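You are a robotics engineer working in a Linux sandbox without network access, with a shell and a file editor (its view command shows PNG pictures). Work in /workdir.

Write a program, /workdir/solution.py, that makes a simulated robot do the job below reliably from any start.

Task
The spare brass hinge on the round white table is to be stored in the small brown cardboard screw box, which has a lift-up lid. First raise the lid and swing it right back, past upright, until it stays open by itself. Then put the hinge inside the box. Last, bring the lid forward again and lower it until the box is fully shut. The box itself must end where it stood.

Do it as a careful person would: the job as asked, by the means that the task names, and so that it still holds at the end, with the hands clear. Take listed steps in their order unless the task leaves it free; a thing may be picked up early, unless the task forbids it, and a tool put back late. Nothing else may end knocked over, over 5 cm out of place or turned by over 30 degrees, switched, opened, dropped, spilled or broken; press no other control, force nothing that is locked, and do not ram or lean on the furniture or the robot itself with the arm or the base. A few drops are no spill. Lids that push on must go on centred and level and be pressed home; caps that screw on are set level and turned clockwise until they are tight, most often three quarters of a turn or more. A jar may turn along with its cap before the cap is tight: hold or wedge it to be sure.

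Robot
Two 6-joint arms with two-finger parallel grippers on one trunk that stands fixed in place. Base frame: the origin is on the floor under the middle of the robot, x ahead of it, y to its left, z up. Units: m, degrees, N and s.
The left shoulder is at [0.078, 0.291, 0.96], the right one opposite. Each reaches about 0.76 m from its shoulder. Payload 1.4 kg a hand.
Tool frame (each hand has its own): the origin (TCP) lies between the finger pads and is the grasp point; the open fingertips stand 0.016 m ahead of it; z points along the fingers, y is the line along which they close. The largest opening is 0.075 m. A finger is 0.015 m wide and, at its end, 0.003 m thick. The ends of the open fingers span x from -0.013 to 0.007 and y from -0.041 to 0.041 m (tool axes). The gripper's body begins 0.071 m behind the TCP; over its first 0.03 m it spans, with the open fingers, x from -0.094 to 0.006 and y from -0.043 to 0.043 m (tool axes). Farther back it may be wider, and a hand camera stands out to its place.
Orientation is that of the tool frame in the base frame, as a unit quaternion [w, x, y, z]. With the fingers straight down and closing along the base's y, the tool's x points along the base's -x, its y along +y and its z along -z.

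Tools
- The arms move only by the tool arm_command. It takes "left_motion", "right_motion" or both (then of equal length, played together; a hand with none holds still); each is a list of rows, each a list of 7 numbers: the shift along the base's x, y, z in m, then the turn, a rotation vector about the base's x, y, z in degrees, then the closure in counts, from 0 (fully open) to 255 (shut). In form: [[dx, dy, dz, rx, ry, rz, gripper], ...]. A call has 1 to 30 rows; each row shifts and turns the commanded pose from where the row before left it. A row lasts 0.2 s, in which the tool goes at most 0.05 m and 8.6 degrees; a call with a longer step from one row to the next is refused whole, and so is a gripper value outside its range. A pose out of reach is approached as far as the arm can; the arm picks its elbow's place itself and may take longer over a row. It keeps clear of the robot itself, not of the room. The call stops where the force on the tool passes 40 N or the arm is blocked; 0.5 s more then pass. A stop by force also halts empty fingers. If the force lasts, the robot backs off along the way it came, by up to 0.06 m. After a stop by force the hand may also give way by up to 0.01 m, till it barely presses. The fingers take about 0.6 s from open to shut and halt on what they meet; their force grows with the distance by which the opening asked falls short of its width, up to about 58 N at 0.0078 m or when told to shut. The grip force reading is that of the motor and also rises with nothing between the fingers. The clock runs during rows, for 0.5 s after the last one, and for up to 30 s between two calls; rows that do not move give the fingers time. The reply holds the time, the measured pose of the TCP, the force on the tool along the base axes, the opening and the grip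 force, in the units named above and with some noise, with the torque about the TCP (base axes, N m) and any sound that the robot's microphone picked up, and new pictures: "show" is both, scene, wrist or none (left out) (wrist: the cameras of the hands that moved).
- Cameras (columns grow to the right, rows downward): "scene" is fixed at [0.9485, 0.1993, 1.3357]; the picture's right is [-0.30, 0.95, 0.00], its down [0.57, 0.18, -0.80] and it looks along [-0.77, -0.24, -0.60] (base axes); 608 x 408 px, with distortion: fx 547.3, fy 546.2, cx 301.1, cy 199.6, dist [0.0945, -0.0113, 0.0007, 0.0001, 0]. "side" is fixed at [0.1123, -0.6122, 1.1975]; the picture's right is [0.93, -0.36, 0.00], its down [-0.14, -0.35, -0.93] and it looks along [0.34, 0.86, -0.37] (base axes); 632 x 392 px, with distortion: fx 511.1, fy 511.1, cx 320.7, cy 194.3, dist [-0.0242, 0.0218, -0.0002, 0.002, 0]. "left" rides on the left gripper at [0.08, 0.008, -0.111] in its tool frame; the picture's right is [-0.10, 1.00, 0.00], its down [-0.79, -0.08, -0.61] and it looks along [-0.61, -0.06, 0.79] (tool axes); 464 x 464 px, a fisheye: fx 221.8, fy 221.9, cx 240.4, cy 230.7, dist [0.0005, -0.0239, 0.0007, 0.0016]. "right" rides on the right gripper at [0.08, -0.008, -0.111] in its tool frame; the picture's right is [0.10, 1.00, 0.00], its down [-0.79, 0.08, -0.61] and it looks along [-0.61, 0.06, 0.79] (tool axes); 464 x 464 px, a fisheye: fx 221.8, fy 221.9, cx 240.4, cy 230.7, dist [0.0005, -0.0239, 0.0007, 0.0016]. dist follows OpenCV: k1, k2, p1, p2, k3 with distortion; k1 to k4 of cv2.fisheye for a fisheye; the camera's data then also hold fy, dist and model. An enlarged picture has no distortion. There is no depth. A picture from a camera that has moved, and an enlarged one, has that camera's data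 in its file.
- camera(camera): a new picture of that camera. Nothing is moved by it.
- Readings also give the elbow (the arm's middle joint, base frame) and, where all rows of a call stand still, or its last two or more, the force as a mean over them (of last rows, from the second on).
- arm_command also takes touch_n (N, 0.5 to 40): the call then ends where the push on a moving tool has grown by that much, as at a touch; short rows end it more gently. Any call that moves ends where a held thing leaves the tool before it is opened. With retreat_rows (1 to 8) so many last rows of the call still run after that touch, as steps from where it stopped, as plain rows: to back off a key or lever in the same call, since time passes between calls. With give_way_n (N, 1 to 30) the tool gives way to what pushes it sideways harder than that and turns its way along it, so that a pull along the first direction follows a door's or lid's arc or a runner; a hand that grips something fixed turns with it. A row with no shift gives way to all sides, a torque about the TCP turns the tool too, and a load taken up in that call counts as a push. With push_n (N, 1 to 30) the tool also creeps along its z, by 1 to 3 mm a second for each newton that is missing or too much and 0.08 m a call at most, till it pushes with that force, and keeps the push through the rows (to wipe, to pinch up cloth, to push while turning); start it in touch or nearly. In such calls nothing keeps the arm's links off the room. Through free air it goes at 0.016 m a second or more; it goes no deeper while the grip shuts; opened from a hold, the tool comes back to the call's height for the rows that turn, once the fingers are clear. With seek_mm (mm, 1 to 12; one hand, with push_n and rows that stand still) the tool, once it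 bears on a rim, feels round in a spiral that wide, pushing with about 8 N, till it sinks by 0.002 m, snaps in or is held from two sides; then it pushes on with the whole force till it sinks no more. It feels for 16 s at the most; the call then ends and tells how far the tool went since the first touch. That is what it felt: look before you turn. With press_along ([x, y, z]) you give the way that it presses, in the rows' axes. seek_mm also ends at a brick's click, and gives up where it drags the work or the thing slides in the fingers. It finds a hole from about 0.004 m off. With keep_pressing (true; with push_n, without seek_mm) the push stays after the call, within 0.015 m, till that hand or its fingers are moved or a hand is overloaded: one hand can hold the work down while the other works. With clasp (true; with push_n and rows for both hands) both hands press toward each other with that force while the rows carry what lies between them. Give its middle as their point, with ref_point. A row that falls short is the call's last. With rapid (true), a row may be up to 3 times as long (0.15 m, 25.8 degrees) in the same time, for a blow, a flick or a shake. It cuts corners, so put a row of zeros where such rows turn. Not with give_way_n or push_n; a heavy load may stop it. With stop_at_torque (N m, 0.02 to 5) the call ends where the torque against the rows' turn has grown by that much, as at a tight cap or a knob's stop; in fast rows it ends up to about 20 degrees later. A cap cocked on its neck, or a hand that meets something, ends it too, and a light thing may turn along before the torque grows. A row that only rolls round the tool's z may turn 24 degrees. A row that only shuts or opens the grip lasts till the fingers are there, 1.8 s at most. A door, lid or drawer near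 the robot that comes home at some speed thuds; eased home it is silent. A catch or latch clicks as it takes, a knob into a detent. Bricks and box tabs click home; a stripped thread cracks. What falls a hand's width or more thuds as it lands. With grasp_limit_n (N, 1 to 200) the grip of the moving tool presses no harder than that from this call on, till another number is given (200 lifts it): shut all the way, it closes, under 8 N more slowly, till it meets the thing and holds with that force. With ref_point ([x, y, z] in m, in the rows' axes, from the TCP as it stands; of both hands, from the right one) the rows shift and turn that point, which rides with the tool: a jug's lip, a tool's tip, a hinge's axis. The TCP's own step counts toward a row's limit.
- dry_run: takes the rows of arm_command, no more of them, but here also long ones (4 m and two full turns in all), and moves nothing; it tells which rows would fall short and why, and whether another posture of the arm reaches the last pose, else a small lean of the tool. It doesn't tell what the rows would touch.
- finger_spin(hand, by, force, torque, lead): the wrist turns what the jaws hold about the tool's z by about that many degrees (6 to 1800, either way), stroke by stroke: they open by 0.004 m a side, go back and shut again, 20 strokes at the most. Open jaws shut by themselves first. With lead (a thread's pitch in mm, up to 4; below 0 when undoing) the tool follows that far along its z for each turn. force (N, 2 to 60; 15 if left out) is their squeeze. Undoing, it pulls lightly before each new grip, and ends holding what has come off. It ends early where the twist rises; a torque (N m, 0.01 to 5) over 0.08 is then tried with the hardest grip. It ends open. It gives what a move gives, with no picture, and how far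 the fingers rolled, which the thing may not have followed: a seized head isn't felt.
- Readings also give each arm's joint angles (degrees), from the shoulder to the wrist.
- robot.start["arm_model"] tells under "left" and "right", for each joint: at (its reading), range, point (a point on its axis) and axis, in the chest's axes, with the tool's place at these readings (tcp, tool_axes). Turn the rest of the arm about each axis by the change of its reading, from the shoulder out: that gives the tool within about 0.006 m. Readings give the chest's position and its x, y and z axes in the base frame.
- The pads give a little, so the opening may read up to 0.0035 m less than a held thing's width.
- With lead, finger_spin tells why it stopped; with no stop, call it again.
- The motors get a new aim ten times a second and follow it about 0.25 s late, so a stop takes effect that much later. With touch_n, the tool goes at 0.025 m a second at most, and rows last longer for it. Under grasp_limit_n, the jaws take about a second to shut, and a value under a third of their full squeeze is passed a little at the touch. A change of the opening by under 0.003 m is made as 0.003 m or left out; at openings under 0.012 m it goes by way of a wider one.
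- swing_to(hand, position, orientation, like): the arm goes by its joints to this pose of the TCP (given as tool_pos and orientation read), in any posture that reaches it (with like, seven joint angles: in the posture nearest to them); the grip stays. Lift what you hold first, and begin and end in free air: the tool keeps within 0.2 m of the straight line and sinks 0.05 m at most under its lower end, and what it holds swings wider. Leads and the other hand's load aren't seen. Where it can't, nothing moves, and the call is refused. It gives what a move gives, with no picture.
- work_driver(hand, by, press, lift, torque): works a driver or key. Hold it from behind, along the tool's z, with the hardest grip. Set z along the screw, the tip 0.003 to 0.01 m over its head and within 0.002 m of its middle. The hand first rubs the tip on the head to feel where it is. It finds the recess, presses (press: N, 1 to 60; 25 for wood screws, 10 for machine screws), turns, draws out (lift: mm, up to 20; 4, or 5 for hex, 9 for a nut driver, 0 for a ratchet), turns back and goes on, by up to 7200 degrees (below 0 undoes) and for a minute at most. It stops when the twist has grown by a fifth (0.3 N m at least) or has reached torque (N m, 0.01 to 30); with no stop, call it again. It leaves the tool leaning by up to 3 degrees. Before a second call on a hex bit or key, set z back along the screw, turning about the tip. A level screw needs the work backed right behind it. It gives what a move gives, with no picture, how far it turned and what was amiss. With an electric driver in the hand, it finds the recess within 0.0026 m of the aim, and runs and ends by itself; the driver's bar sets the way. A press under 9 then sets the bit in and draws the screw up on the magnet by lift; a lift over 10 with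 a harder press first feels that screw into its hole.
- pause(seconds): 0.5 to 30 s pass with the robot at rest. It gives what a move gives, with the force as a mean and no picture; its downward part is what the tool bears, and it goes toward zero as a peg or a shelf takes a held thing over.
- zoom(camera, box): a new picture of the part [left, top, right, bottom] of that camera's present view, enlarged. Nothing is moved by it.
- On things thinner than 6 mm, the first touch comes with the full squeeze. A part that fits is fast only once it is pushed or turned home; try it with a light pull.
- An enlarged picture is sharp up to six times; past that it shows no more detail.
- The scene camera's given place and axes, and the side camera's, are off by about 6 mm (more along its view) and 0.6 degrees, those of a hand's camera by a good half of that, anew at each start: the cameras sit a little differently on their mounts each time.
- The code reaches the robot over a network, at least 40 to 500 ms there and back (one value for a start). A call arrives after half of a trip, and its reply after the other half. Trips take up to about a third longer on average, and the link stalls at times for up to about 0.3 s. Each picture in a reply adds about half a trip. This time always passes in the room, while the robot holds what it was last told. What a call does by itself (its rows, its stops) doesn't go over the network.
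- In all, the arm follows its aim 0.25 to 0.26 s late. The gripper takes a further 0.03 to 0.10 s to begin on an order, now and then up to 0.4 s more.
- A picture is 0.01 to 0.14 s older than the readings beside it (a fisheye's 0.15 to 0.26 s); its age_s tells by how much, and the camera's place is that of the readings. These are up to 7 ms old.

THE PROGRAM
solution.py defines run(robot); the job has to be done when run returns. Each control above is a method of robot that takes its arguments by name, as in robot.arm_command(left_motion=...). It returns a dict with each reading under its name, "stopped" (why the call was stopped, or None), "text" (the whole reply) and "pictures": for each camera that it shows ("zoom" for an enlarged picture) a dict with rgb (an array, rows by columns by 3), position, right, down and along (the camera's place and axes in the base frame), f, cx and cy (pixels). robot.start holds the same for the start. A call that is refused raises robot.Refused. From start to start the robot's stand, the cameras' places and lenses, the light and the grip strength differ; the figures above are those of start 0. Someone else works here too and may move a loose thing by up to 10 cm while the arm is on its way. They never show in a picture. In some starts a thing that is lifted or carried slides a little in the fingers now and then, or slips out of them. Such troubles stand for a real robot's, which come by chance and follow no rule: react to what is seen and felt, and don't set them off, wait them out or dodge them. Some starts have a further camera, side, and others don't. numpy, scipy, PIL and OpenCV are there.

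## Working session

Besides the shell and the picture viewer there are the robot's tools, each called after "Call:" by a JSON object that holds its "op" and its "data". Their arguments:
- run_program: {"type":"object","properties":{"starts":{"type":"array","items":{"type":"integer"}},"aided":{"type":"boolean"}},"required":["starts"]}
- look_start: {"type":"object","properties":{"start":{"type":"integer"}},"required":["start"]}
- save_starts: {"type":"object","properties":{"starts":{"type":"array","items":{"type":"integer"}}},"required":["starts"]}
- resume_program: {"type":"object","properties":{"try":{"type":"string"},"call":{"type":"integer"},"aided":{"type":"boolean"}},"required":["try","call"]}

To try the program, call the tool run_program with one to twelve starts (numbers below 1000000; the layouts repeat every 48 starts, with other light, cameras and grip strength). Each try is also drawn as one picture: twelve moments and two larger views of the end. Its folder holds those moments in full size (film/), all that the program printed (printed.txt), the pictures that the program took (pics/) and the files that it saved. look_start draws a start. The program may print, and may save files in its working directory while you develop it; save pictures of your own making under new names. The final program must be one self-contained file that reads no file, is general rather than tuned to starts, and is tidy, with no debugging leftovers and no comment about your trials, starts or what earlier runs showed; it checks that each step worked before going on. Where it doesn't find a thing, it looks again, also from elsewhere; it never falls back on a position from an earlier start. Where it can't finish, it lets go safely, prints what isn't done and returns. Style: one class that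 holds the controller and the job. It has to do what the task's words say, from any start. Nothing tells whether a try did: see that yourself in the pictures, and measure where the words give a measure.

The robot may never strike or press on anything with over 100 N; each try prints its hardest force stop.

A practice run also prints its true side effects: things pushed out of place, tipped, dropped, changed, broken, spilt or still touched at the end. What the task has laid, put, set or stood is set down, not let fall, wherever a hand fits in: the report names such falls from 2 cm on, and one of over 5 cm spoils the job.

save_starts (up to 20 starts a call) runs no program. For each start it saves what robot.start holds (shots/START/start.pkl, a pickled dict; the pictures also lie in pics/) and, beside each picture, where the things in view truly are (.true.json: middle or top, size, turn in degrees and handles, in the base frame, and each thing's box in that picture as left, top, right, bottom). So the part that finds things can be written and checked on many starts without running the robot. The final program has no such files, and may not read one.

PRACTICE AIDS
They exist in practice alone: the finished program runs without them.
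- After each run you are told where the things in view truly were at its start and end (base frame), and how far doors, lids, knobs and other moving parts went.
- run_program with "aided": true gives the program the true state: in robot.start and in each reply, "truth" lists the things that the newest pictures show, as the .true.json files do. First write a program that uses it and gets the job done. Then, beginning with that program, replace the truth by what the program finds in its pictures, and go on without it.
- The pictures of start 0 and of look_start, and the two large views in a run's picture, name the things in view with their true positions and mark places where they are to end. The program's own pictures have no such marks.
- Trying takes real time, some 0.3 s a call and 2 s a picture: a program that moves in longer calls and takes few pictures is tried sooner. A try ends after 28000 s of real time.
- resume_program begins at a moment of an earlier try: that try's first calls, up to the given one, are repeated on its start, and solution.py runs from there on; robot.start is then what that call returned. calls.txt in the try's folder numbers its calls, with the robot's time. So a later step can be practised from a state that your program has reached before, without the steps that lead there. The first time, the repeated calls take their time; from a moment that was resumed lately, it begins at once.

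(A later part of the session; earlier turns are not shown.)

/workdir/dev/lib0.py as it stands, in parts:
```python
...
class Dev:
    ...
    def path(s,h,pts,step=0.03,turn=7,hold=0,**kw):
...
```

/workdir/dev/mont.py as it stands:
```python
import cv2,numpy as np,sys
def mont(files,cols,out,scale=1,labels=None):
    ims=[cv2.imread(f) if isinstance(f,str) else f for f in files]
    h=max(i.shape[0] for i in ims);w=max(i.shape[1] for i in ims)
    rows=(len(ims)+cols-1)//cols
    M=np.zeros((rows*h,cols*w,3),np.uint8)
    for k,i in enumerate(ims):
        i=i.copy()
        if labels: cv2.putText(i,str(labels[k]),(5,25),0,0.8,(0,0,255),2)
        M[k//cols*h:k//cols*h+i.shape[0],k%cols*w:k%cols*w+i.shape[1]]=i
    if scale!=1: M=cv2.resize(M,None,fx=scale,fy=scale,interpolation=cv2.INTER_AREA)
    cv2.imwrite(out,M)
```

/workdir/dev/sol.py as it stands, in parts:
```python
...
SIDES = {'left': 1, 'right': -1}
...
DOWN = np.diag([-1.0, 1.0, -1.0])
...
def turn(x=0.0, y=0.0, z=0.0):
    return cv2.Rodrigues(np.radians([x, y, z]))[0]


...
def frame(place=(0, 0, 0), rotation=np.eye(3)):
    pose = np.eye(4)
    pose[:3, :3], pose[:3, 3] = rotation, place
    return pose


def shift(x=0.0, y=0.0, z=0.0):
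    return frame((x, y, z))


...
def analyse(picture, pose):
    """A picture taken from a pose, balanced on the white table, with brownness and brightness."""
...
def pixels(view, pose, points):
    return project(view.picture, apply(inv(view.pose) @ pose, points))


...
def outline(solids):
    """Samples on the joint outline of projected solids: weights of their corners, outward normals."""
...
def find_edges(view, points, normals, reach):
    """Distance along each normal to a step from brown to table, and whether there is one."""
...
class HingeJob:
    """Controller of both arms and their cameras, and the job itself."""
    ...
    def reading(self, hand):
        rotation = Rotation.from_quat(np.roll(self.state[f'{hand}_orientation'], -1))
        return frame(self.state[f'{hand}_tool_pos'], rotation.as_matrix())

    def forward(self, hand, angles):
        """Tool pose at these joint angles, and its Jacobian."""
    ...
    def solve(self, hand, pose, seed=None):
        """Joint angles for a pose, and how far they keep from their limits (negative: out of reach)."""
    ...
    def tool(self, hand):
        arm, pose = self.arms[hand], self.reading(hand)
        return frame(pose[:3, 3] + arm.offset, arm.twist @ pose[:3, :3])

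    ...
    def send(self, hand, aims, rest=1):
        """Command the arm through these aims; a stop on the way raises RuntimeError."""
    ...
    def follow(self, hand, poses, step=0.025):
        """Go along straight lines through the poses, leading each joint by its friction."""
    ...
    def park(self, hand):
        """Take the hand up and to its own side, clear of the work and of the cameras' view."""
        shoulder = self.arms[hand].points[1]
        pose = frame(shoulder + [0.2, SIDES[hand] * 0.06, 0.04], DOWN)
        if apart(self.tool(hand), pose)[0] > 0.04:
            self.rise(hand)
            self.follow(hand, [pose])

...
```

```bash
    LOG.append(dict(picture={k: (cv2.imencode('.png', v)[1] if k == 'rgb' else v) for k, v in view.picture.items()}, pose=view.pose, shape=shape.__name__, guesses=guesses, spread=spread, reach=reach, fit=fit and vars(fit), tag=JOB.stack[:]))
    if fit: print('   fit#%d %s n=%d share %.2f purity %.2f' % (len(LOG) - 1, shape.__name__[:-6], fit.count, fit.share, fit.purity), fit.angles)
    return fit
class Dbg(HingeJob):
    stack = []
    def truth(s, tag=''):
        if 'truth' not in s.robot.start: return
        T = {}
        for c in s.fixed_cameras:
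            for t in s.robot.camera(camera=c)['truth']: T.setdefault(t['name'], t)
            if 'hinge' in T and 'brown screw box' in T: break
        g = lambda n, *k: [T[n].get(x) for x in k] if n in T else None
        print('  TRUE', tag, 'lid', g('screw box lid', 'now'), g('screw box flap', 'now'), 'box', g('brown screw box', 'centre', 'yaw', 'tilt'), 'hinge', g('hinge', 'centre', 'yaw', 'tilt'))
    def correct(s, hand, seen, true):
        a = s.tool(hand); super().correct(hand, seen, true); b = s.tool(hand)
        print('   corr', hand, s.box[:3, :3].T @ (b - a)[:3, 3] * 1000, s.box[:3, :3].T @ turn_vector(b @ inv(a)), 'tot', s.arms[hand].offset * 1000, turn_vector(s.arms[hand].twist))
    def follow(s, hand, poses, step=0.025):
        try: super().follow(hand, poses, step)
        finally:
            B = s.box if s.box is not None else np.eye(4); t = s.tool(hand); q = s.solve(hand, s.reading(hand))[0]
            print('   go %s t=%.0f' % (hand[0], s.state['time_s']), apply(inv(B), poses[-1][:3, 3]) * 1000, 'err', B[:3, :3].T @ (t - poses[-1])[:3, 3] * 1000, B[:3, :3].T @ turn_vector(t @ inv(poses[-1])), 'lag', np.round(s.solve(hand, s.arms[hand].aim, q)[0] - q, 1), 'Fz', s.state[hand + '_wrist_force'][2], 'gap', s.state[hand + '_finger_gap'])
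def _wrap(name, show):
    f = getattr(Dbg, name)
    def g(s, *a, **k):
        s.stack.append(name)
        try:
            r = f(s, *a, **k); show(s, r, *a, **k); return r
        except RuntimeError as e:
            print('FAIL', name, e); raise
        finally: s.stack.pop()
    setattr(Dbg, name, g)
def _p(T): return '%s yaw %.1f' % (np.round(T[:3, 3], 3).tolist(), np.degrees(np.arctan2(T[1, 0], T[0, 0])))
def _g(G): return '%s %s' % (G[:3, 3] * 1000, turn_vector(G[:3, :3] @ DOWN))
_wrap('find_box', lambda s, r: print('BOX', _p(s.box), s.box_camera))
_wrap('find_hinge', lambda s, r, *a, **k: print('HINGE', r and _p(s.hinge)))
_wrap('calibrate', lambda s, r, h, *a: print('CAL', h, s.arms[h].mount_error * 1000))
_wrap('plan_lid', lambda s, r: print('PLAN', r))
_wrap('plan_transfer', lambda s, r: print('PLAN', r and (r.hand, _g(r.grasp), turn_vector(r.bed), round(r.room))))
_wrap('swing_lid', lambda s, r, *a: (print('LID', round(s.lid, 1)), s.truth()))
_wrap('held_pose', lambda s, r, *a: print('HELD', None if r is None else _g(r)))
_wrap('pick_hinge', lambda s, r, *a: s.truth('picked'))
_wrap('put_hinge', lambda s, r, *a: s.truth('put'))
def run(robot):
    global JOB
    JOB = Dbg(robot)
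    try: MAIN(JOB)
    except Exception: traceback.print_exc(file=__import__('sys').stdout)
    pickle.dump(LOG, open('log.pkl', 'wb'))
    print('.\n' * 0)
def MAIN(j): j.run()
EOF
cat > dev/b1.py <<'EOF'
exec(open('dev/sol.py').read())
import pickle,json,glob,time
np.set_printoptions(suppress=True,linewidth=200,precision=2)
bad=0
for n in range(60):
    st=pickle.load(open(f'shots/{n}/start.pkl','rb'))
    line=''
    for c,p in st['pictures'].items():
        T={t['name']:t for t in json.load(open(glob.glob(f'shots/{n}/pics/*_{c}.true.json')[0]))['things']}
        v=analyse(p,camera_pose(p)); B=blobs(v,5)
        s=''
        for name in('brown screw box','hinge'):
            if name not in T: s+='-';continue
            b=T[name]['box']; ctr=((b[0]+b[2])/2,(b[1]+b[3])/2)
            k=[i for i,h in enumerate(B) if cv2.pointPolygonTest(h,ctr,True)>-2]
            s+=str(k[0]) if k else 'X'
        line+=f' {c}:{s}/{len(B)}'
    print(n,line, end='   |' if n%2==0 else '\n')
EOF
python3 dev/b1.py
```

```text
0  scene:10/5 right:X0/4 left:01/6 side:10/3   |1  scene:10/5 right:10/5 left:10/6 side:X0/1
2  scene:10/4 right:10/8 left:10/5 side:10/4   |3  scene:10/3 right:10/3 left:01/4 side:10/4
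4  scene:10/3 right:10/3 left:01/4 side:00/7   |5  scene:10/5 right:01/4 left:10/5 side:00/9
6  scene:10/4 right:02/6 left:10/7 side:10/3   |7  scene:10/4 right:10/4 left:10/6 side:10/4
8  scene:10/2 right:X0/5 left:10/7 side:10/7   |9  scene:10/7 right:10/5 left:10/5 side:00/8
10  scene:10/4 right:10/6 left:10/6 side:1X/7   |11  scene:01/3 right:10/3 left:10/5 side:10/3
12  scene:10/3 right:20/5 left:01/5 side:00/7   |13  scene:10/3 right:10/4 left:01/3 side:10/7
14  scene:10/3 right:10/7 left:10/8 side:10/5   |15  scene:10/6 right:20/5 left:10/7 side:10/3
16  scene:10/4 right:20/5 left:10/7 side:30/5   |17  scene:10/4 right:01/4 left:10/4 side:10/3
18  scene:10/4 right:02/6 left:10/7 side:10/4   |19  scene:10/6 right:10/5 left:10/7 side:10/3
20  scene:10/3 right:20/4 left:01/6 side:10/5   |21  scene:10/3 right:1X/5 left:10/6 side:10/9
22  scene:10/3 right:10/5 left:10/6 side:10/5   |23  scene:00/9 right:01/4 left:10/8 side:10/3
24  scene:20/4 right:10/3 left:10/5 side:00/6   |25  scene:10/3 right:01/3 left:10/5 side:10/3
26  scene:10/4 right:10/4 left:10/6 side:10/6   |27  scene:10/4 right:10/4 left:10/4 side:10/6
28  scene:10/4 right:01/7 left:10/6 side:10/5   |29  scene:01/7 right:10/6 left:10/8 side:10/4
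30  scene:10/2 right:01/3 left:10/6 side:11/7   |31  scene:20/4 right:10/6 left:10/6 side:10/4
32  scene:10/5 right:10/4 left:10/7 side:10/3   |33  scene:10/4 right:10/5 left:10/7 side:10/3
34  scene:10/3 right:10/7 left:10/7 side:10/5   |35  scene:10/3 right:10/4 left:10/5 side:10/4
36  scene:10/5 right:10/3 left:10/5 side:10/5   |37  scene:10/4 right:10/4 left:10/6 side:10/2
38  scene:01/2 right:10/6 left:10/6 side:10/3   |39  scene:10/4 right:10/4 left:10/5 side:00/7
40  scene:01/3 right:10/6 left:10/6 side:10/5   |41  scene:01/8 right:10/4 left:01/2 side:10/3
42  scene:10/3 right:10/5 left:10/6 side:10/5   |43  scene:10/2 right:10/6 left:10/6 side:00/11
44  scene:10/4 right:X0/6 left:10/8 side:10/5   |45  scene:10/4 right:10/7 left:10/6 side:10/10
46  scene:10/3 right:10/6 left:01/4 side:10/6   |47  scene:01/2 right:10/6 left:01/6 side:10/4
48  scene:01/4 right:10/4 left:10/5 side:10/7   |49  scene:10/5 right:01/2 left:10/5 side:10/2
50  scene:10/3 right:01/6 left:10/7 side:10/6   |51  scene:10/3 right:10/5 left:10/8 side:10/6
52  scene:10/3 right:10/5 left:01/6 side:10/7   |53  scene:10/5 right:0X/4 left:20/5 side:00/7
54  scene:01/3 right:02/5 left:10/7 side:10/5   |55  scene:10/2 right:10/3 left:10/7 side:10/3
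56  scene:10/3 right:10/3 left:10/6 side:10/2   |57  scene:10/4 right:01/6 left:10/4 side:00/9
58  scene:10/4 right:10/7 left:10/9 side:11/9   |59  scene:00/10 right:10/5 left:01/5 side:10/7
```

```bash
cd /workdir; wc -l dev/sol.py dev/dbg.py; cat dev/sol.py dev/dbg.py > solution.py; python3 -c "import solution"; ls runs | tail -2
```

```text
  720 dev/sol.py
   59 dev/dbg.py
  779 total
008_start3
009_start3
```

Call:
{"op": "run_program", "data": {"starts": [3], "aided": true}}

```text
start 3: the program ran to its end; ended at 104 s after 61 calls; force stops 0; side effects: none; picture: runs/010_start3/film.png
truly, at the start (base frame, m): screw box lid middle [0.408, 0.069, 0.771], turned to -0.0 degrees (shut 0.0, open 150.0); hinge middle [0.47, -0.076, 0.723], turned 90.0 degrees; brown screw box middle [0.41, 0.07, 0.745], turned 120.0 degrees; screw box flap middle [0.446, 0.091, 0.77], turned to 4.0 degrees (shut 90.0, open 0.0)
truly, at the end (base frame, m): screw box lid middle [0.353, 0.035, 0.787], turned to 149.4 degrees (shut 0.0, open 150.0); hinge middle [0.419, 0.075, 0.735], turned 31.0 degrees; brown screw box middle [0.407, 0.068, 0.745], turned 122.0 degrees; wood screw middle [0.381, 0.083, 0.726], turned 121.0 degrees; wood screw middle [0.402, 0.1, 0.726], turned 136.0 degrees; wood screw middle [0.409, 0.036, 0.727], turned 122.0 degrees; wood screw middle [0.415, 0.104, 0.727], turned 123.0 degrees; wood screw middle [0.443, 0.057, 0.727], turned 121.0 degrees; wood screw middle [0.385, 0.087, 0.727], turned -65.0 degrees; wood screw middle [0.406, 0.108, 0.727], turned -50.0 degrees; wood screw middle [0.371, 0.08, 0.727], turned -57.0 degrees; screw box flap middle [0.321, 0.015, 0.81], turned to 0.4 degrees (shut 90.0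, open 0.0); mud kitchen frame middle [0.726, 0.271, 0.72], turned 121.0 degrees; round garden table middle [0.665, 0.194, 0.36], turned 90.0 degrees
truly, parts that move: screw box lid turns from 0 (shut) to 150 (open) degrees: -0 at the start, -0 to 149.4 on the way, 149.4 at the end; screw box flap turns from 90 (shut) to 0 (open) degrees: 4 at the start, 0.2 to 4 on the way, 0.4 at the end
2 -1.1 -0.4] [-0.3  0.5 -0.2] lag [-0.1 -1.   0.8 -1.  -0.6  0.1] Fz -0.4 gap 0.0059
   go r t=94 [ 2.1 -5.5 77.1] err [ 0.  -0.2 -3. ] [-0.  -0.2 -0.2] lag [-0.2 -0.8 -0.2  0.1 -0.6 -0.4] Fz -1.8 gap 0.0059
   go r t=95 [ 2.1 -5.5 77.1] err [-1.6  0.1 -3.2] [0.1 0.3 0.2] lag [-0.2  0.5 -1.   0.7 -0.5 -0.2] Fz -0.5 gap 0.0059
   fit#12 box n=62 share 0.65 purity 0.95 [149.8]
   corr right [-0.8 -0.2  1.2] [ 0.3 -0.8  0. ] tot [ -3.5  -5.5 -14.4] [-1.5 -3.  -1.1]
   go r t=97 [ 2.1 -5.5 73.1] err [0.5 1.1 0.8] [-0.3  0.1  0.1] lag [-0.   0.2  0.2 -0.1 -0.   0.1] Fz -0.7 gap 0.0059
   go r t=98 [ 2.1 -5.5 73.1] err [-2.8 -1.4 -7.5] [-0.1  0.7 -0. ] lag [-0.1 -1.1 -0.5  0.3 -0.3 -0.1] Fz -1.4 gap 0.0059
   go r t=100 [ 2.1 -5.5 73.1] err [-1.2  0.3 -1.5] [-0.1  0.1 -0. ] lag [ 0.1 -0.8 -1.3  0.8 -0.3  0.1] Fz -2.7 gap 0.0059
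   go r t=101 [ 2.1 -5.5 73.1] err [ 1.3 -1.1  1.4] [-0.2 -0.2 -0.1] lag [-0.1  0.7 -0.8  0.6 -0.5 -0.3] Fz 0.6 gap 0.0059
   go r t=102 [ 2.1 -5.5 73.1] err [ 0.3  1.  -1.4] [-0.1 -0.1  0.2] lag [ 0.   0.4  0.6 -0.2 -0.6 -0.1] Fz 1.3 gap 0.0059
   go r t=104 [ 2.1 -5.5 65.1] err [-0.4 -0.6 -0.5] [-0.1  0.2  0.1] lag [0. 0. 0. 0. 0. 0.] Fz 0.9 gap 0.0
FAIL put_hinge the right arm stopped: stopped in row 3 (right hand): the held thing left the tool; the commanded pose is now the measured one
Traceback (most recent call last):
  File "solution.py", line 775, in run
    try: MAIN(JOB)
         ~~~~^^^^^
  File "solution.py", line 779, in MAIN
    def MAIN(j): j.run()
                 ~~~~~^^
  File "solution.py", line 713, in run
    self.store_hinge()
    ~~~~~~~~~~~~~~~~^^
  File "solution.py", line 708, in store_hinge
    self.put_hinge(plan, self.pick_hinge(plan))
    ~~~~~~~~~~~~~~^^^^^^^^^^^^^^^^^^^^^^^^^^^^^
  File "solution.py", line 756, in g
    r = f(s, *a, **k); show(s, r, *a, **k); return r
  File "solution.py", line 696, in put_hinge
    self.follow(hand, [over_box(rim - depth)], 0.004)
    ~~~~~~~~~~~^^^^^^^^^^^^^^^^^^^^^^^^^^^^^^^^^^^^^^
  File "solution.py", line 747, in follow
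    try: super().follow(hand, poses, step)
         ~~~~~~~~~~~~~~^^^^^^^^^^^^^^^^^^^
  File "solution.py", line 408, in follow
    self.send(hand, aims)
    ~~~~~~~~~^^^^^^^^^^^^
  File "solution.py", line 384, in send
    raise RuntimeError(f"the {hand} arm stopped: {self.state['stopped'] or 'out of reach'}")
RuntimeError: the right arm stopped: stopped in row 3 (right hand): the held thing left the tool; the commanded pose is now the measured one
```

```bash
cd /workdir; cut -c1-150 runs/010_start3/printed.txt | head -85
```

```text
   fit#0 box n=90 share 0.45 purity 0.76 [6.1]
   fit#1 box n=126 share 0.83 purity 0.96 [-0.5]
BOX [0.403, 0.064, 0.706] yaw 30.3 scene
PLAN namespace(hand='left', leans=(68, 55))
   go r t=6 [-316.8 -292.9  293.5] err [0.1 0.8 0.7] [-0.   0.  -0.2] lag [-0.3 -0.5 -0.3  0.2 -0.4 -0.6] Fz -1.7 gap 0.0749
   go l t=8 [-34.9 225.8 150. ] err [ 0.8 -0.   0.7] [ 0.  -0.2  0.1] lag [-0.1 -0.5  0.5 -0.4  0.2 -0.2] Fz 0.6 gap 0.0749
CAL left [-0.4 -2.3 -3.5]
   go l t=15 [ 48.7 113.4 108.7] err [ 0.6  0.3 -0.6] [0.1 0.3 0.4] lag [-0.1  0.5 -0.4 -0.2 -0.5 -0.2] Fz 2.5 gap 0.0749
   fit#2 box n=131 share 0.94 purity 0.98 [-1.1]
   corr left [ -3.5 -11.7 -24.1] [3.  1.1 0.2] tot [  2.9 -11.9 -24.1] [2.  2.4 0.2]
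   go l t=18 [48.7 78.4 78.7] err [ 0.6 -0.6 -0.2] [-0.  -0.2  0.1] lag [ 0.1  0.5 -0.4  0.1  0.1  0.1] Fz 3.6 gap 0.0749
   fit#3 box n=168 share 0.91 purity 0.95 [-1.2]
   corr left [ 3.2  0.9 -1.5] [ 0.2 -0.1  0.4] tot [  5.1  -9.5 -25.6] [2.3 2.4 0.7]
   go l t=20 [48.7 68.4 78.7] err [ 0.3 -1.7  0.4] [ 0.1 -0.3 -0.2] lag [-0.1  0.8 -0.1 -0.7  0.1  0.4] Fz 3.2 gap 0.0749
   go l t=21 [48.7 68.4 78.7] err [-0.3  0.7 -1.8] [0.1 0.1 0. ] lag [-0.1  0.4  0.4 -0.5 -0.2  0.5] Fz 2.0 gap 0.0749
   go l t=23 [48.7 68.4 78.7] err [-2.5 -0.4  0.1] [ 0.1  0.7 -0.1] lag [-0.1 -0.5  0.2 -0.1 -0.2  0.1] Fz -7.4 gap 0.0749
   go l t=24 [48.7 68.4 78.7] err [ 1.3 -0.5  0.9] [-0.2  0.1  0.1] lag [-0.1  0.6 -0.1 -0.3 -0.2 -0.5] Fz 0.9 gap 0.0749
   go l t=25 [48.7 68.4 78.7] err [ 0.3  0.6 -1.2] [ 0.1 -0.2 -0.1] lag [-0.1  0.4  0.5 -0.4  0.3 -0.1] Fz 2.5 gap 0.0749
   go l t=28 [48.7 43.4 78.7] err [ 1.  -0.5  2.1] [-0.  -0.8 -0.2] lag [ 0.2  1.2 -0.4 -0.7  0.3  0.9] Fz 3.2 gap 0.0749
   go l t=38 [-85.7  34.4 135.4] err [-0.9  1.5 -2.1] [0.1 0.4 0.3] lag [ 0.2  0.2 -0.1  0.5  0.2 -0.3] Fz 4.4 gap 0.0749
   go l t=39 [-85.7  34.4 135.4] err [ 0.2  0.7 -0.3] [ 0.2 -0.1 -0. ] lag [ 0.3 -0.5 -0.4  0.1  0.3 -0.1] Fz 0.1 gap 0.0749
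   go l t=42 [-72.3  96.  149.2] err [-0.2  1.1 -0.4] [ 0.3  0.3 -0. ] lag [ 0.  -0.4  0.5 -0.4 -0.1  0. ] Fz -1.1 gap 0.0749
   go l t=44 [ -2.5 112.3 160.8] err [-1.   1.2  0. ] [ 0.4 -0.3 -0.3] lag [-0.1  1.4 -0.4 -1.9 -0.3  0.8] Fz 2.1 gap 0.0749
   fit#4 box n=38 share 0.83 purity 0.93 [151.4]
   corr left [-3.6  1.3  0.1] [-0.8 -1.8 -1.1] tot [  1.4 -10.2 -25.5] [ 2.5  0.5 -0.3]
LID 151.4
  TRUE  lid [149.3] [0.3] box [[0.409, 0.069, 0.745], 121.0, 0] hinge [[0.47, -0.076, 0.723], 90.0, 0]
   fit#5 hinge n=185 share 0.97 purity 0.97 []
HINGE [0.47, -0.094, 0.706] yaw 0.3
PLAN ('right', '[ 0.  0. 18.] [0. 0. 0.]', array([  0.,   0., -90.]), 17)
   go l t=52 [ 37.1 310.7 293.5] err [-0.3  1.3 -0.6] [0.1 0.4 0.5] lag [ 0.   0.4 -0.4  0.1  0.3 -0.3] Fz -1.2 gap 0.0749
   go r t=56 [ -71.1 -166.8  150. ] err [-0.1  1.2  0.6] [ 0.5  0.1 -0. ] lag [ 0.2  0.6 -0.2  0.   0.1 -0.2] Fz -1.7 gap 0.0749
CAL right [-3.5 -4.1  9. ]
   go r t=60 [ -21.3 -170.2  118. ] err [-0.4  0.7 -0.2] [-0.1  0.1  0. ] lag [-0.3  0.7 -0.6  0.4  0.2  0.1] Fz 0.3 gap 0.0281
   fit#6 hinge n=131 share 0.67 purity 0.96 []
   corr right [ -2.    2.  -16.1] [-4.3 -2.3 -0.9] tot [ -2.7   0.7 -16.1] [-2.6 -4.1 -0.9]
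   go r t=63 [ -21.3 -170.2   58. ] err [ 0.7 -1.  -0.3] [-0.4 -0.2  0.1] lag [-0.3  0.7 -0.6 -0.1 -0.6 -0.1] Fz 0.6 gap 0.0281
   fit#7 hinge n=138 share 0.62 purity 0.97 []
   corr right [ 1.2 -3.   0.9] [0.3 0.4 0.4] tot [ -0.2  -1.3 -15.2] [-2.5 -3.7 -0.5]
   go r t=66 [ -21.3 -170.2   30. ] err [-0.2  0.9 -0.1] [0.3 0.3 0.1] lag [ 0.1  0.4  1.  -0.9 -0.3  0.3] Fz 1.9 gap 0.0281
   fit#8 hinge n=160 share 0.67 purity 0.99 []
   corr right [ 0.4 -4.2  0.6] [ 0.6  0.6 -0.2] tot [  2.3  -4.7 -14.5] [-2.3 -2.8 -0.7]
   go r t=68 [ -21.3 -170.2   26. ] err [-4.5 -0.7 -6. ] [ 0.   0.5 -0.1] lag [ 0.3 -0.5 -0.7  0.2  0.2  0.4] Fz -1.3 gap 0.0281
   go r t=69 [ -21.3 -170.2   26. ] err [-0.7  0.1 -0.8] [ 0.   0.1 -0.1] lag [ 0.3  0.7 -0.9  0.5  0.3  0.3] Fz 1.3 gap 0.0281
   go r t=71 [ -21.3 -170.2   14. ] err [5.4 0.5 5.1] [-0.1 -0.8  0.1] lag [ 0.2  0.6  0.5 -0.9  0.3  0.3] Fz 1.5 gap 0.0281
   go r t=72 [ -21.3 -170.2   14. ] err [5.2 0.4 4.7] [-0.2 -1.1  0.1] lag [ 0.2  1.1  0.9 -0.6  0.3  0.3] Fz 3.9 gap 0.0281
   go r t=77 [ -21.3 -170.2   58. ] err [-1.1  0.  -4.2] [-0.1  0.5  0. ] lag [ 0.2 -1.2 -0.2  0.3  0.1  0.4] Fz -2.2 gap 0.0059
   fit#9 hinge n=165 share 0.69 purity 0.97 []
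HELD [ 4.1  0.6 18.5] [-1.1  0.5 -0. ]
  TRUE picked lid [149.3] [0.3] box [[0.409, 0.069, 0.745], 121.0, 0] hinge [[0.465, -0.076, 0.757], 90.0, 1]
   go r t=82 [   0.6 -114.1   83.5] err [-0.6 -1.9 -1.6] [-0.2  0.1 -0.1] lag [ 0.4 -1.3  0.2 -0.1 -0.4  0.5] Fz -2.2 gap 0.0059
   fit#10 hinge n=153 share 0.67 purity 0.96 []
HELD [ 5.5  2.1 19.1] [-1.9  0.6 -0. ]
   go r t=86 [ 2.1 -5.5 94.1] err [-2.4  0.4 -2.5] [-0.3  0.4 -0. ] lag [ 0.2  0.7 -1.1  0.5 -0.5  0.3] Fz -0.8 gap 0.0059
   go r t=87 [ 2.1 -5.5 94.1] err [-0.4 -1.2 -2.4] [-0.1  0.2  0. ] lag [-0.1  0.4 -1.1  0.5 -0.6 -0.1] Fz -1.3 gap 0.0059
   fit#11 box n=57 share 0.70 purity 0.97 [149.5]
   corr right [-4.6  2.6 -1.1] [ 0.3  0.2 -0.4] tot [ -3.   -4.8 -15.6] [-2.2 -2.5 -1.1]
   go r t=90 [ 2.1 -5.5 77.1] err [ 3.8 -0.2  0.8] [-0.2 -0.8  0. ] lag [-0.2  0.5 -0.6  0.1 -0.  -0.3] Fz 0.0 gap 0.0059
   go r t=91 [ 2.1 -5.5 77.1] err [-2.4 -1.1 -1.4] [-0.2  0.6  0.1] lag [-0.1 -0.8  0.4 -0.2 -0.4 -0.1] Fz -1.0 gap 0.0059
   go r t=92 [ 2.1 -5.5 77.1] err [-1.2 -1.1 -0.4] [-0.3  0.5 -0.2] lag [-0.1 -1.   0.8 -1.  -0.6  0.1] Fz -0.4 gap 0.0059
   go r t=94 [ 2.1 -5.5 77.1] err [ 0.  -0.2 -3. ] [-0.  -0.2 -0.2] lag [-0.2 -0.8 -0.2  0.1 -0.6 -0.4] Fz -1.8 gap 0.0059
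   go r t=95 [ 2.1 -5.5 77.1] err [-1.6  0.1 -3.2] [0.1 0.3 0.2] lag [-0.2  0.5 -1.   0.7 -0.5 -0.2] Fz -0.5 gap 0.0059
   fit#12 box n=62 share 0.65 purity 0.95 [149.8]
   corr right [-0.8 -0.2  1.2] [ 0.3 -0.8  0. ] tot [ -3.5  -5.5 -14.4] [-1.5 -3.  -1.1]
   go r t=97 [ 2.1 -5.5 73.1] err [0.5 1.1 0.8] [-0.3  0.1  0.1] lag [-0.   0.2  0.2 -0.1 -0.   0.1] Fz -0.7 gap 0.0059
   go r t=98 [ 2.1 -5.5 73.1] err [-2.8 -1.4 -7.5] [-0.1  0.7 -0. ] lag [-0.1 -1.1 -0.5  0.3 -0.3 -0.1] Fz -1.4 gap 0.0059
   go r t=100 [ 2.1 -5.5 73.1] err [-1.2  0.3 -1.5] [-0.1  0.1 -0. ] lag [ 0.1 -0.8 -1.3  0.8 -0.3  0.1] Fz -2.7 gap 0.0059
   go r t=101 [ 2.1 -5.5 73.1] err [ 1.3 -1.1  1.4] [-0.2 -0.2 -0.1] lag [-0.1  0.7 -0.8  0.6 -0.5 -0.3] Fz 0.6 gap 0.0059
   go r t=102 [ 2.1 -5.5 73.1] err [ 0.3  1.  -1.4] [-0.1 -0.1  0.2] lag [ 0.   0.4  0.6 -0.2 -0.6 -0.1] Fz 1.3 gap 0.0059
   go r t=104 [ 2.1 -5.5 65.1] err [-0.4 -0.6 -0.5] [-0.1  0.2  0.1] lag [0. 0. 0. 0. 0. 0.] Fz 0.9 gap 0.0
FAIL put_hinge the right arm stopped: stopped in row 3 (right hand): the held thing left the tool; the commanded pose is now the measured one
Traceback (most recent call last):
  File "solution.py", line 775, in run
    try: MAIN(JOB)
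         ~~~~^^^^^
  File "solution.py", line 779, in MAIN
    def MAIN(j): j.run()
                 ~~~~~^^
  File "solution.py", line 713, in run
    self.store_hinge()
    ~~~~~~~~~~~~~~~~^^
  File "solution.py", line 708, in store_hinge
    self.put_hinge(plan, self.pick_hinge(plan))
    ~~~~~~~~~~~~~~^^^^^^^^^^^^^^^^^^^^^^^^^^^^^
  File "solution.py", line 756, in g
```

View /workdir/runs/010_start3/film.png

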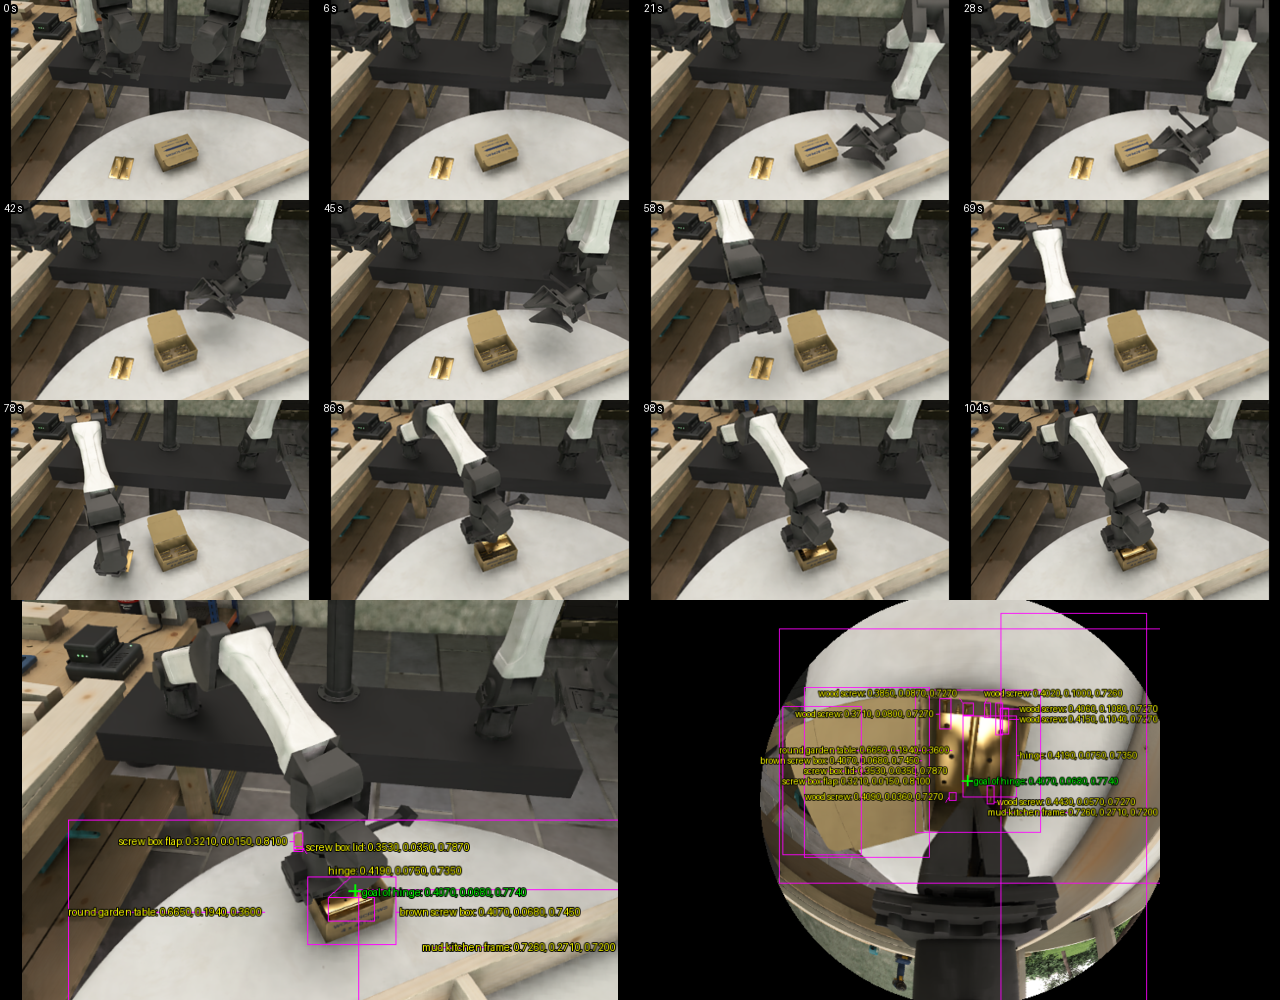

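```bash
cd /workdir; cat > dev/show.py <<'EOF'
import sys,pickle,glob;sys.path.insert(0,'dev')
exec(open('dev/sol.py').read())
from mont import mont
np.set_printoptions(suppress=True,linewidth=200,precision=1)
def load(run):
    L=pickle.load(open(glob.glob(f'runs/{run}*/log.pkl')[0] if '_' not in run else f'runs/{run}/log.pkl','rb'))
    for l in L: l['picture']['rgb']=cv2.imdecode(l['picture']['rgb'],1)
    return L
def drawfit(l,fit=None):
    v=analyse(l['picture'],l['pose']); im=np.clip(v.image[...,::-1]*190,0,255).astype(np.uint8).copy(); fit=fit or l['fit']
    if fit:
        S=[pixels(v,fit['pose'],s) for s in globals()[l['shape']](*fit['angles'])]
        w,n=outline(S); P=w@np.concatenate(S); d,ok=find_edges(v,P,n,4)
        for p,dd,o in zip(P,d,ok): cv2.circle(im,tuple(np.round(p).astype(int)),1,(255,0,0) if not o else (0,255,0) if abs(dd)<1.2 else (0,0,255),-1)
    return im
if __name__=='__main__':
    ims=[];lab=[]
    for a in sys.argv[3:]:
        run,idx=a.split(':'); L=load(run)
        for i in idx.split(','): ims.append(drawfit(L[int(i)])); lab.append(run.split('start')[-1]+'#'+i)
    mont(ims,int(sys.argv[1]),'pics/m0.png',float(sys.argv[2]),lab)
EOF
python3 dev/show.py 4 .9 010:0,3,4,8,9,10,11,12
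```

```text
(no output)
```

View /workdir/pics/m0.png

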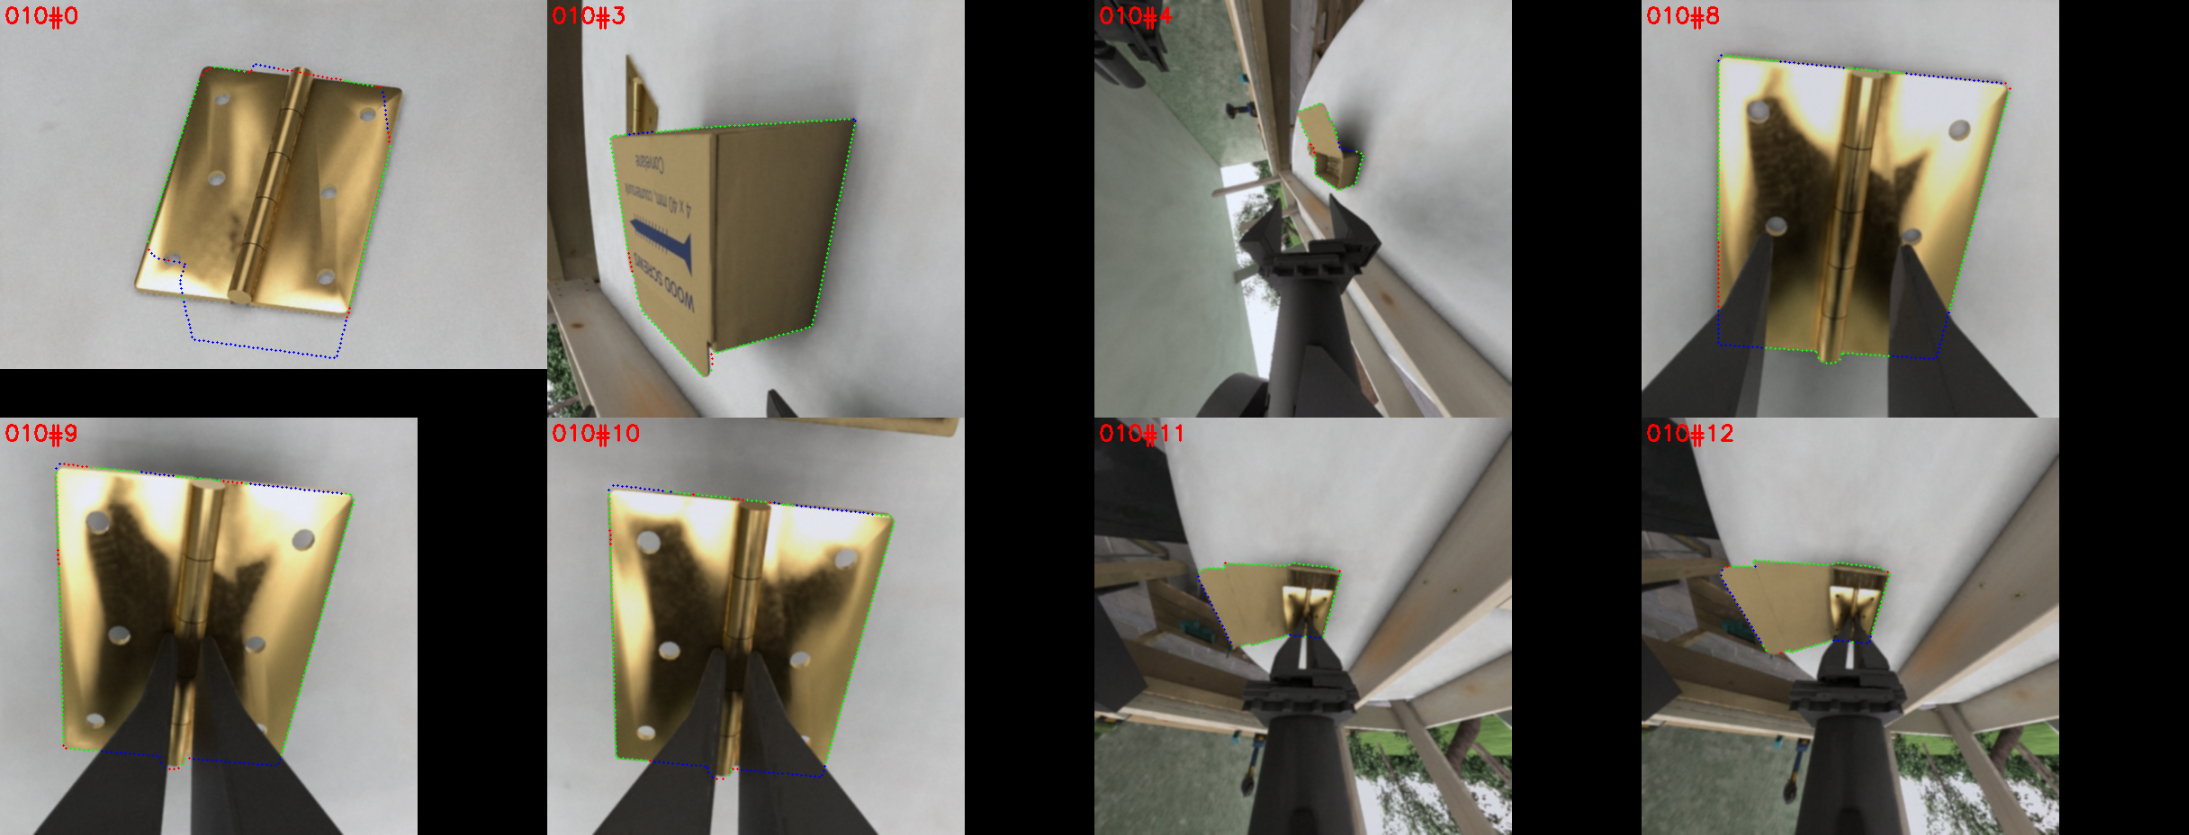

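```bash
cd /workdir; cat > dev/m1.py <<'EOF'
def MAIN(j):
    h='right'; j.park('left')
    j.box=frame((.41,.07,.72),turn(z=30))
    P=j.box@shift(z=.12)@frame(rotation=turn(z=90)@DOWN)
    HingeJob.follow(j,h,[P]); q=lambda:j.solve(h,j.reading(h))[0]
    q0=j.solve(h,P)[0]; print(q0)
    for k in (1,2,3,0,4):
        c=j.solve(h,j.arms[h].aim)[0]; s='J%d: '%k; base=q()[k]
        for d in [.25]*9+[-.25]*14:
            c[k]+=d; j.send(h,[j.forward(h,c)[0]],rest=0); a=q()[k]; j.state=j.robot.pause(seconds=1); b=q()[k]
            s+='%.2f>%.2f,%.2f  '%(c[k]-base,a-base,b-base)
        print(s); HingeJob.follow(j,h,[shift(z=.03)@P,P])
    for step in (.004,.01,.025):
      for dx in (0,.003,-.003,0):
        HingeJob.follow(j,h,[shift(z=.05)@P,shift(z=.025)@P]); G=j.box@shift(x=dx)@inv(j.box)@P
        HingeJob.follow(j,h,[G],step); s='step %.3f dx %.3f '%(step,dx)
        for t in range(3):
            s+=str(j.box[:3,:3].T@(j.tool(h)-G)[:3,3]*1000); j.state=j.robot.pause(seconds=.6)
        print(s,j.solve(h,j.arms[h].aim)[0]-q())
EOF
cat dev/sol.py dev/dbg.py dev/m1.py > solution.py
```

```text
(no output)
```

Call:
{"op": "run_program", "data": {"starts": [3], "aided": true}}

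```text
start 3: the program ran to its end; ended at 3 s after 1 calls; force stops 0; side effects: none; picture: runs/011_start3/film.png
truly, at the start (base frame, m): screw box lid middle [0.408, 0.069, 0.771], turned to -0.0 degrees (shut 0.0, open 150.0); hinge middle [0.47, -0.076, 0.723], turned 90.0 degrees; brown screw box middle [0.41, 0.07, 0.745], turned 120.0 degrees; screw box flap middle [0.446, 0.091, 0.77], turned to 4.0 degrees (shut 90.0, open 0.0)
truly, at the end (base frame, m): screw box lid middle [0.408, 0.069, 0.771], turned to -0.0 degrees (shut 0.0, open 150.0); hinge middle [0.47, -0.076, 0.723], turned 90.0 degrees; brown screw box middle [0.41, 0.07, 0.745], turned 120.0 degrees; screw box flap middle [0.446, 0.091, 0.77], turned to 4.0 degrees (shut 90.0, open 0.0)
truly, parts that move: screw box lid turns from 0 (shut) to 150 (open) degrees: -0 at the start, -0 to -0 on the way, -0 at the end; screw box flap turns from 90 (shut) to 0 (open) degrees: 4 at the start, 4 to 4 on the way, 4 at the end
   go l t=3 [ 277.9  350.7 1000. ] err [-0.   1.   0.3] [0.  0.3 0. ] lag [-0.   0.3 -0.  -0.  -0.6 -0. ] Fz -2.2 gap 0.0749
Traceback (most recent call last):
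  File "solution.py", line 775, in run
    try: MAIN(JOB)
         ~~~~^^^^^
  File "solution.py", line 784, in MAIN
    HingeJob.follow(j,h,[P]); q=lambda:j.solve(h,j.reading(h))[0]
    ~~~~~~~~~~~~~~~^^^^^^^^^
  File "solution.py", line 396, in follow
    raise RuntimeError(f'a pose is beyond the reach of the {hand} arm')
RuntimeError: a pose is beyond the reach of the right arm
```

```bash
cd /workdir; cat > dev/b2.py <<'EOF'
exec(open('dev/sol.py').read())
import pickle,time
np.set_printoptions(suppress=True,linewidth=200,precision=1)
def job(n): return HingeJob(SimpleNamespace(start=pickle.load(open(f'shots/{n}/start.pkl','rb'))))
if __name__=='__main__':
    j=job(3); B=frame((.41,.07,.72),turn(z=30))
    print(j.arms['right'].rest,j.arms['right'].axes[5],j.arms['right'].tool[:3,2])
    for y in(90,-90): print(y,j.solve('right',B@shift(z=.12)@frame(rotation=turn(z=y)@DOWN)))
    rng=np.random.default_rng(0);bad=0;t=time.time();N=0
    for n in range(10):
        j=job(n)
        for h in SIDES:
            for k in range(40):
                q=rng.uniform([-40,10,25,-80,35,-115],[70,70,170,85,145,115]); P=j.forward(h,q)[0]
                if P[2,2]>-.3: continue
                a,m=j.solve(h,P); N+=1
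                if abs(a-q).max()>1: bad+=1; bad<6 and print(h,q,a,m)
    print(bad,N,(time.time()-t)/N)
EOF
python3 dev/b2.py
```

```text
[33.7 20.3 83.2 76.3 89.6 33.6] [-0.  0. -1.] [-0.  0. -1.]
90 (array([ 51.2,  76.5,  13.8,  89.6,  90. , -68.8]), -90)
-90 (array([ 41.8,  59.2,  48. ,  72.8,  90. , 101.8]), np.float64(15.167006670358717))
left [  -9.3   41.1   42.7   43.6  139.8 -102.6] [  -9.3   69.3  -15.2   73.2  139.8 -102.6] -35.15164152830579
1 475 0.002537710290206106
```

```bash
cd /workdir; sed -i 's/turn(z=90)@DOWN/turn(z=-90)@DOWN/; s/shift(z=.12)@frame/shift(z=.085)@frame/' dev/m1.py; cat dev/sol.py dev/dbg.py dev/m1.py > solution.py
```

```text
(no output)
```

Call:
{"op": "run_program", "data": {"starts": [3], "aided": true}}

```text
start 3: the program ran to its end; ended at 472 s after 297 calls; force stops 0; side effects: none; picture: runs/012_start3/film.png
truly, at the start (base frame, m): screw box lid middle [0.408, 0.069, 0.771], turned to -0.0 degrees (shut 0.0, open 150.0); hinge middle [0.47, -0.076, 0.723], turned 90.0 degrees; brown screw box middle [0.41, 0.07, 0.745], turned 120.0 degrees; screw box flap middle [0.446, 0.091, 0.77], turned to 4.0 degrees (shut 90.0, open 0.0)
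truly, at the end (base frame, m): screw box lid middle [0.409, 0.07, 0.771], turned to -0.0 degrees (shut 0.0, open 150.0); hinge middle [0.47, -0.076, 0.723], turned 90.0 degrees; brown screw box middle [0.411, 0.071, 0.745], turned 120.0 degrees; screw box flap middle [0.446, 0.092, 0.77], turned to 4.6 degrees (shut 90.0, open 0.0); mud kitchen frame middle [0.726, 0.271, 0.72], turned 121.0 degrees; round garden table middle [0.665, 0.194, 0.36], turned 90.0 degrees
truly, parts that move: screw box lid turns from 0 (shut) to 150 (open) degrees: -0 at the start, -0 to -0 on the way, -0 at the end; screw box flap turns from 90 (shut) to 0 (open) degrees: 4 at the start, 4 to 5 on the way, 4.6 at the end
40  -0.01>0.44,0.45  -0.26>-0.06,-0.43  -0.51>-0.50,-0.49  -0.76>-0.63,-0.93  -1.01>-0.71,-0.61  
J3: -0.01>-0.22,-0.50  0.24>-0.02,-0.02  0.49>-0.11,-0.21  0.74>0.30,0.30  0.99>0.06,0.25  1.24>1.28,0.95  1.49>1.01,0.99  1.74>1.89,2.15  1.99>1.84,1.78  1.74>2.02,1.97  1.49>1.56,1.53  1.24>1.67,1.61  0.99>0.57,0.53  0.74>0.74,0.53  0.49>-0.64,-0.73  0.24>-0.60,-0.55  -0.01>-0.23,0.06  -0.26>-0.15,-0.26  -0.51>-0.54,-0.66  -0.76>-0.91,-0.72  -1.01>-0.84,-0.93  -1.26>-0.95,-0.91  -1.51>-2.09,-2.13  
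J0: 0.33>0.01,0.02  0.58>0.30,0.30  0.83>0.46,0.46  1.08>0.85,0.87  1.33>1.16,1.17  1.58>1.32,1.33  1.83>1.47,1.48  2.08>1.88,1.88  2.33>2.00,2.00  2.08>2.04,2.08  1.83>1.77,1.77  1.58>1.70,1.72  1.33>1.53,1.52  1.08>1.24,1.23  0.83>1.17,1.16  0.58>0.82,0.81  0.33>0.54,0.52  0.08>0.19,0.18  -0.17>-0.08,-0.05  -0.42>-0.27,-0.26  -0.67>-0.47,-0.49  -0.92>-0.72,-0.73  -1.17>-1.01,-0.99  
J4: -0.03>-0.04,-0.04  0.22>0.07,0.07  0.47>0.18,0.29  0.72>0.29,0.25  0.97>0.65,0.51  1.22>0.51,0.51  1.47>1.34,1.34  1.72>1.41,1.30  1.97>1.30,1.30  1.72>1.45,1.45  1.47>1.45,1.45  1.22>1.23,1.23  0.97>1.19,1.19  0.72>0.80,0.80  0.47>0.72,0.72  0.22>0.33,0.33  -0.03>0.36,0.36  -0.28>0.03,-0.00  -0.53>-0.33,-0.33  -0.78>-0.33,-0.33  -1.03>-0.58,-0.58  -1.28>-1.05,-1.05  -1.53>-1.38,-1.38  
step 0.004 dx 0.000 [-2.6 -0.  -5. ][-2.6  0.  -5.1][-2.6  0.  -5.2] [ 0.1  0.9 -0.2 -0.   0.2 -0. ]
step 0.004 dx 0.003 [-2.   0.7 -2. ][-2.   0.7 -2.1][-2.2  0.7 -2.2] [ 0.1  1.3 -0.9  0.4  0.2 -0. ]
step 0.004 dx -0.003 [-3.6 -1.4 -7.9][-3.7 -1.2 -8. ][-3.8 -1.2 -8.1] [ 0.1  1.3 -1.1  0.7  0.1 -0. ]
step 0.004 dx 0.000 [-1.2  0.7 -0.4][-1.3  0.8 -0.6][-1.3  0.7 -0.7] [ 0.1  1.2 -0.7  0.4 -0.2 -0.1]
step 0.010 dx 0.000 [-2.  -0.5 -3.5][-2.  -0.5 -3.6][-2.1 -0.6 -3.8] [-0.1  1.  -0.3  0.1 -0.1 -0.1]
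step 0.010 dx 0.003 [ 2.7 -0.1 -2.7][ 2.7 -0.2 -2.8][ 2.6 -0.2 -2.9] [-0.   1.7 -2.4  1.5  0.2  0.1]
step 0.010 dx -0.003 [-4.6 -2.6 -6.9][-4.8 -2.7 -7.1][-4.9 -2.7 -7.2] [-0.1  1.7 -1.7  0.8  0.   0.1]
step 0.010 dx 0.000 [-1.5 -0.8 -0.5][-1.6 -0.9 -0.7][-1.6 -0.9 -0.8] [-0.   1.3 -0.8  0.3 -0.1  0.1]
step 0.025 dx 0.000 [-1.9 -1.9 -7.3][-2.2 -1.5 -7.3][-2.2 -1.6 -7.4] [-0.1  1.  -0.6  0.4  0.2  0.1]
step 0.025 dx 0.003 [ 1.2  0.2 -3.6][ 1.1  0.4 -3.5][ 1.1  0.4 -3.6] [-0.1  1.7 -2.4  1.4 -0.2 -0.2]
step 0.025 dx -0.003 [-6.3 -0.3 -9.8][-6.2 -0.2 -9.8][-6.3 -0.2 -9.9] [ 0.1  1.8 -2.1  1.2 -0.1  0.1]
step 0.025 dx 0.000 [-1.3  0.2 -1.2][-1.5  0.6 -1.2][-1.6  0.6 -1.3] [-0.2  0.9 -0.3  0.   0.5 -0.3]
```

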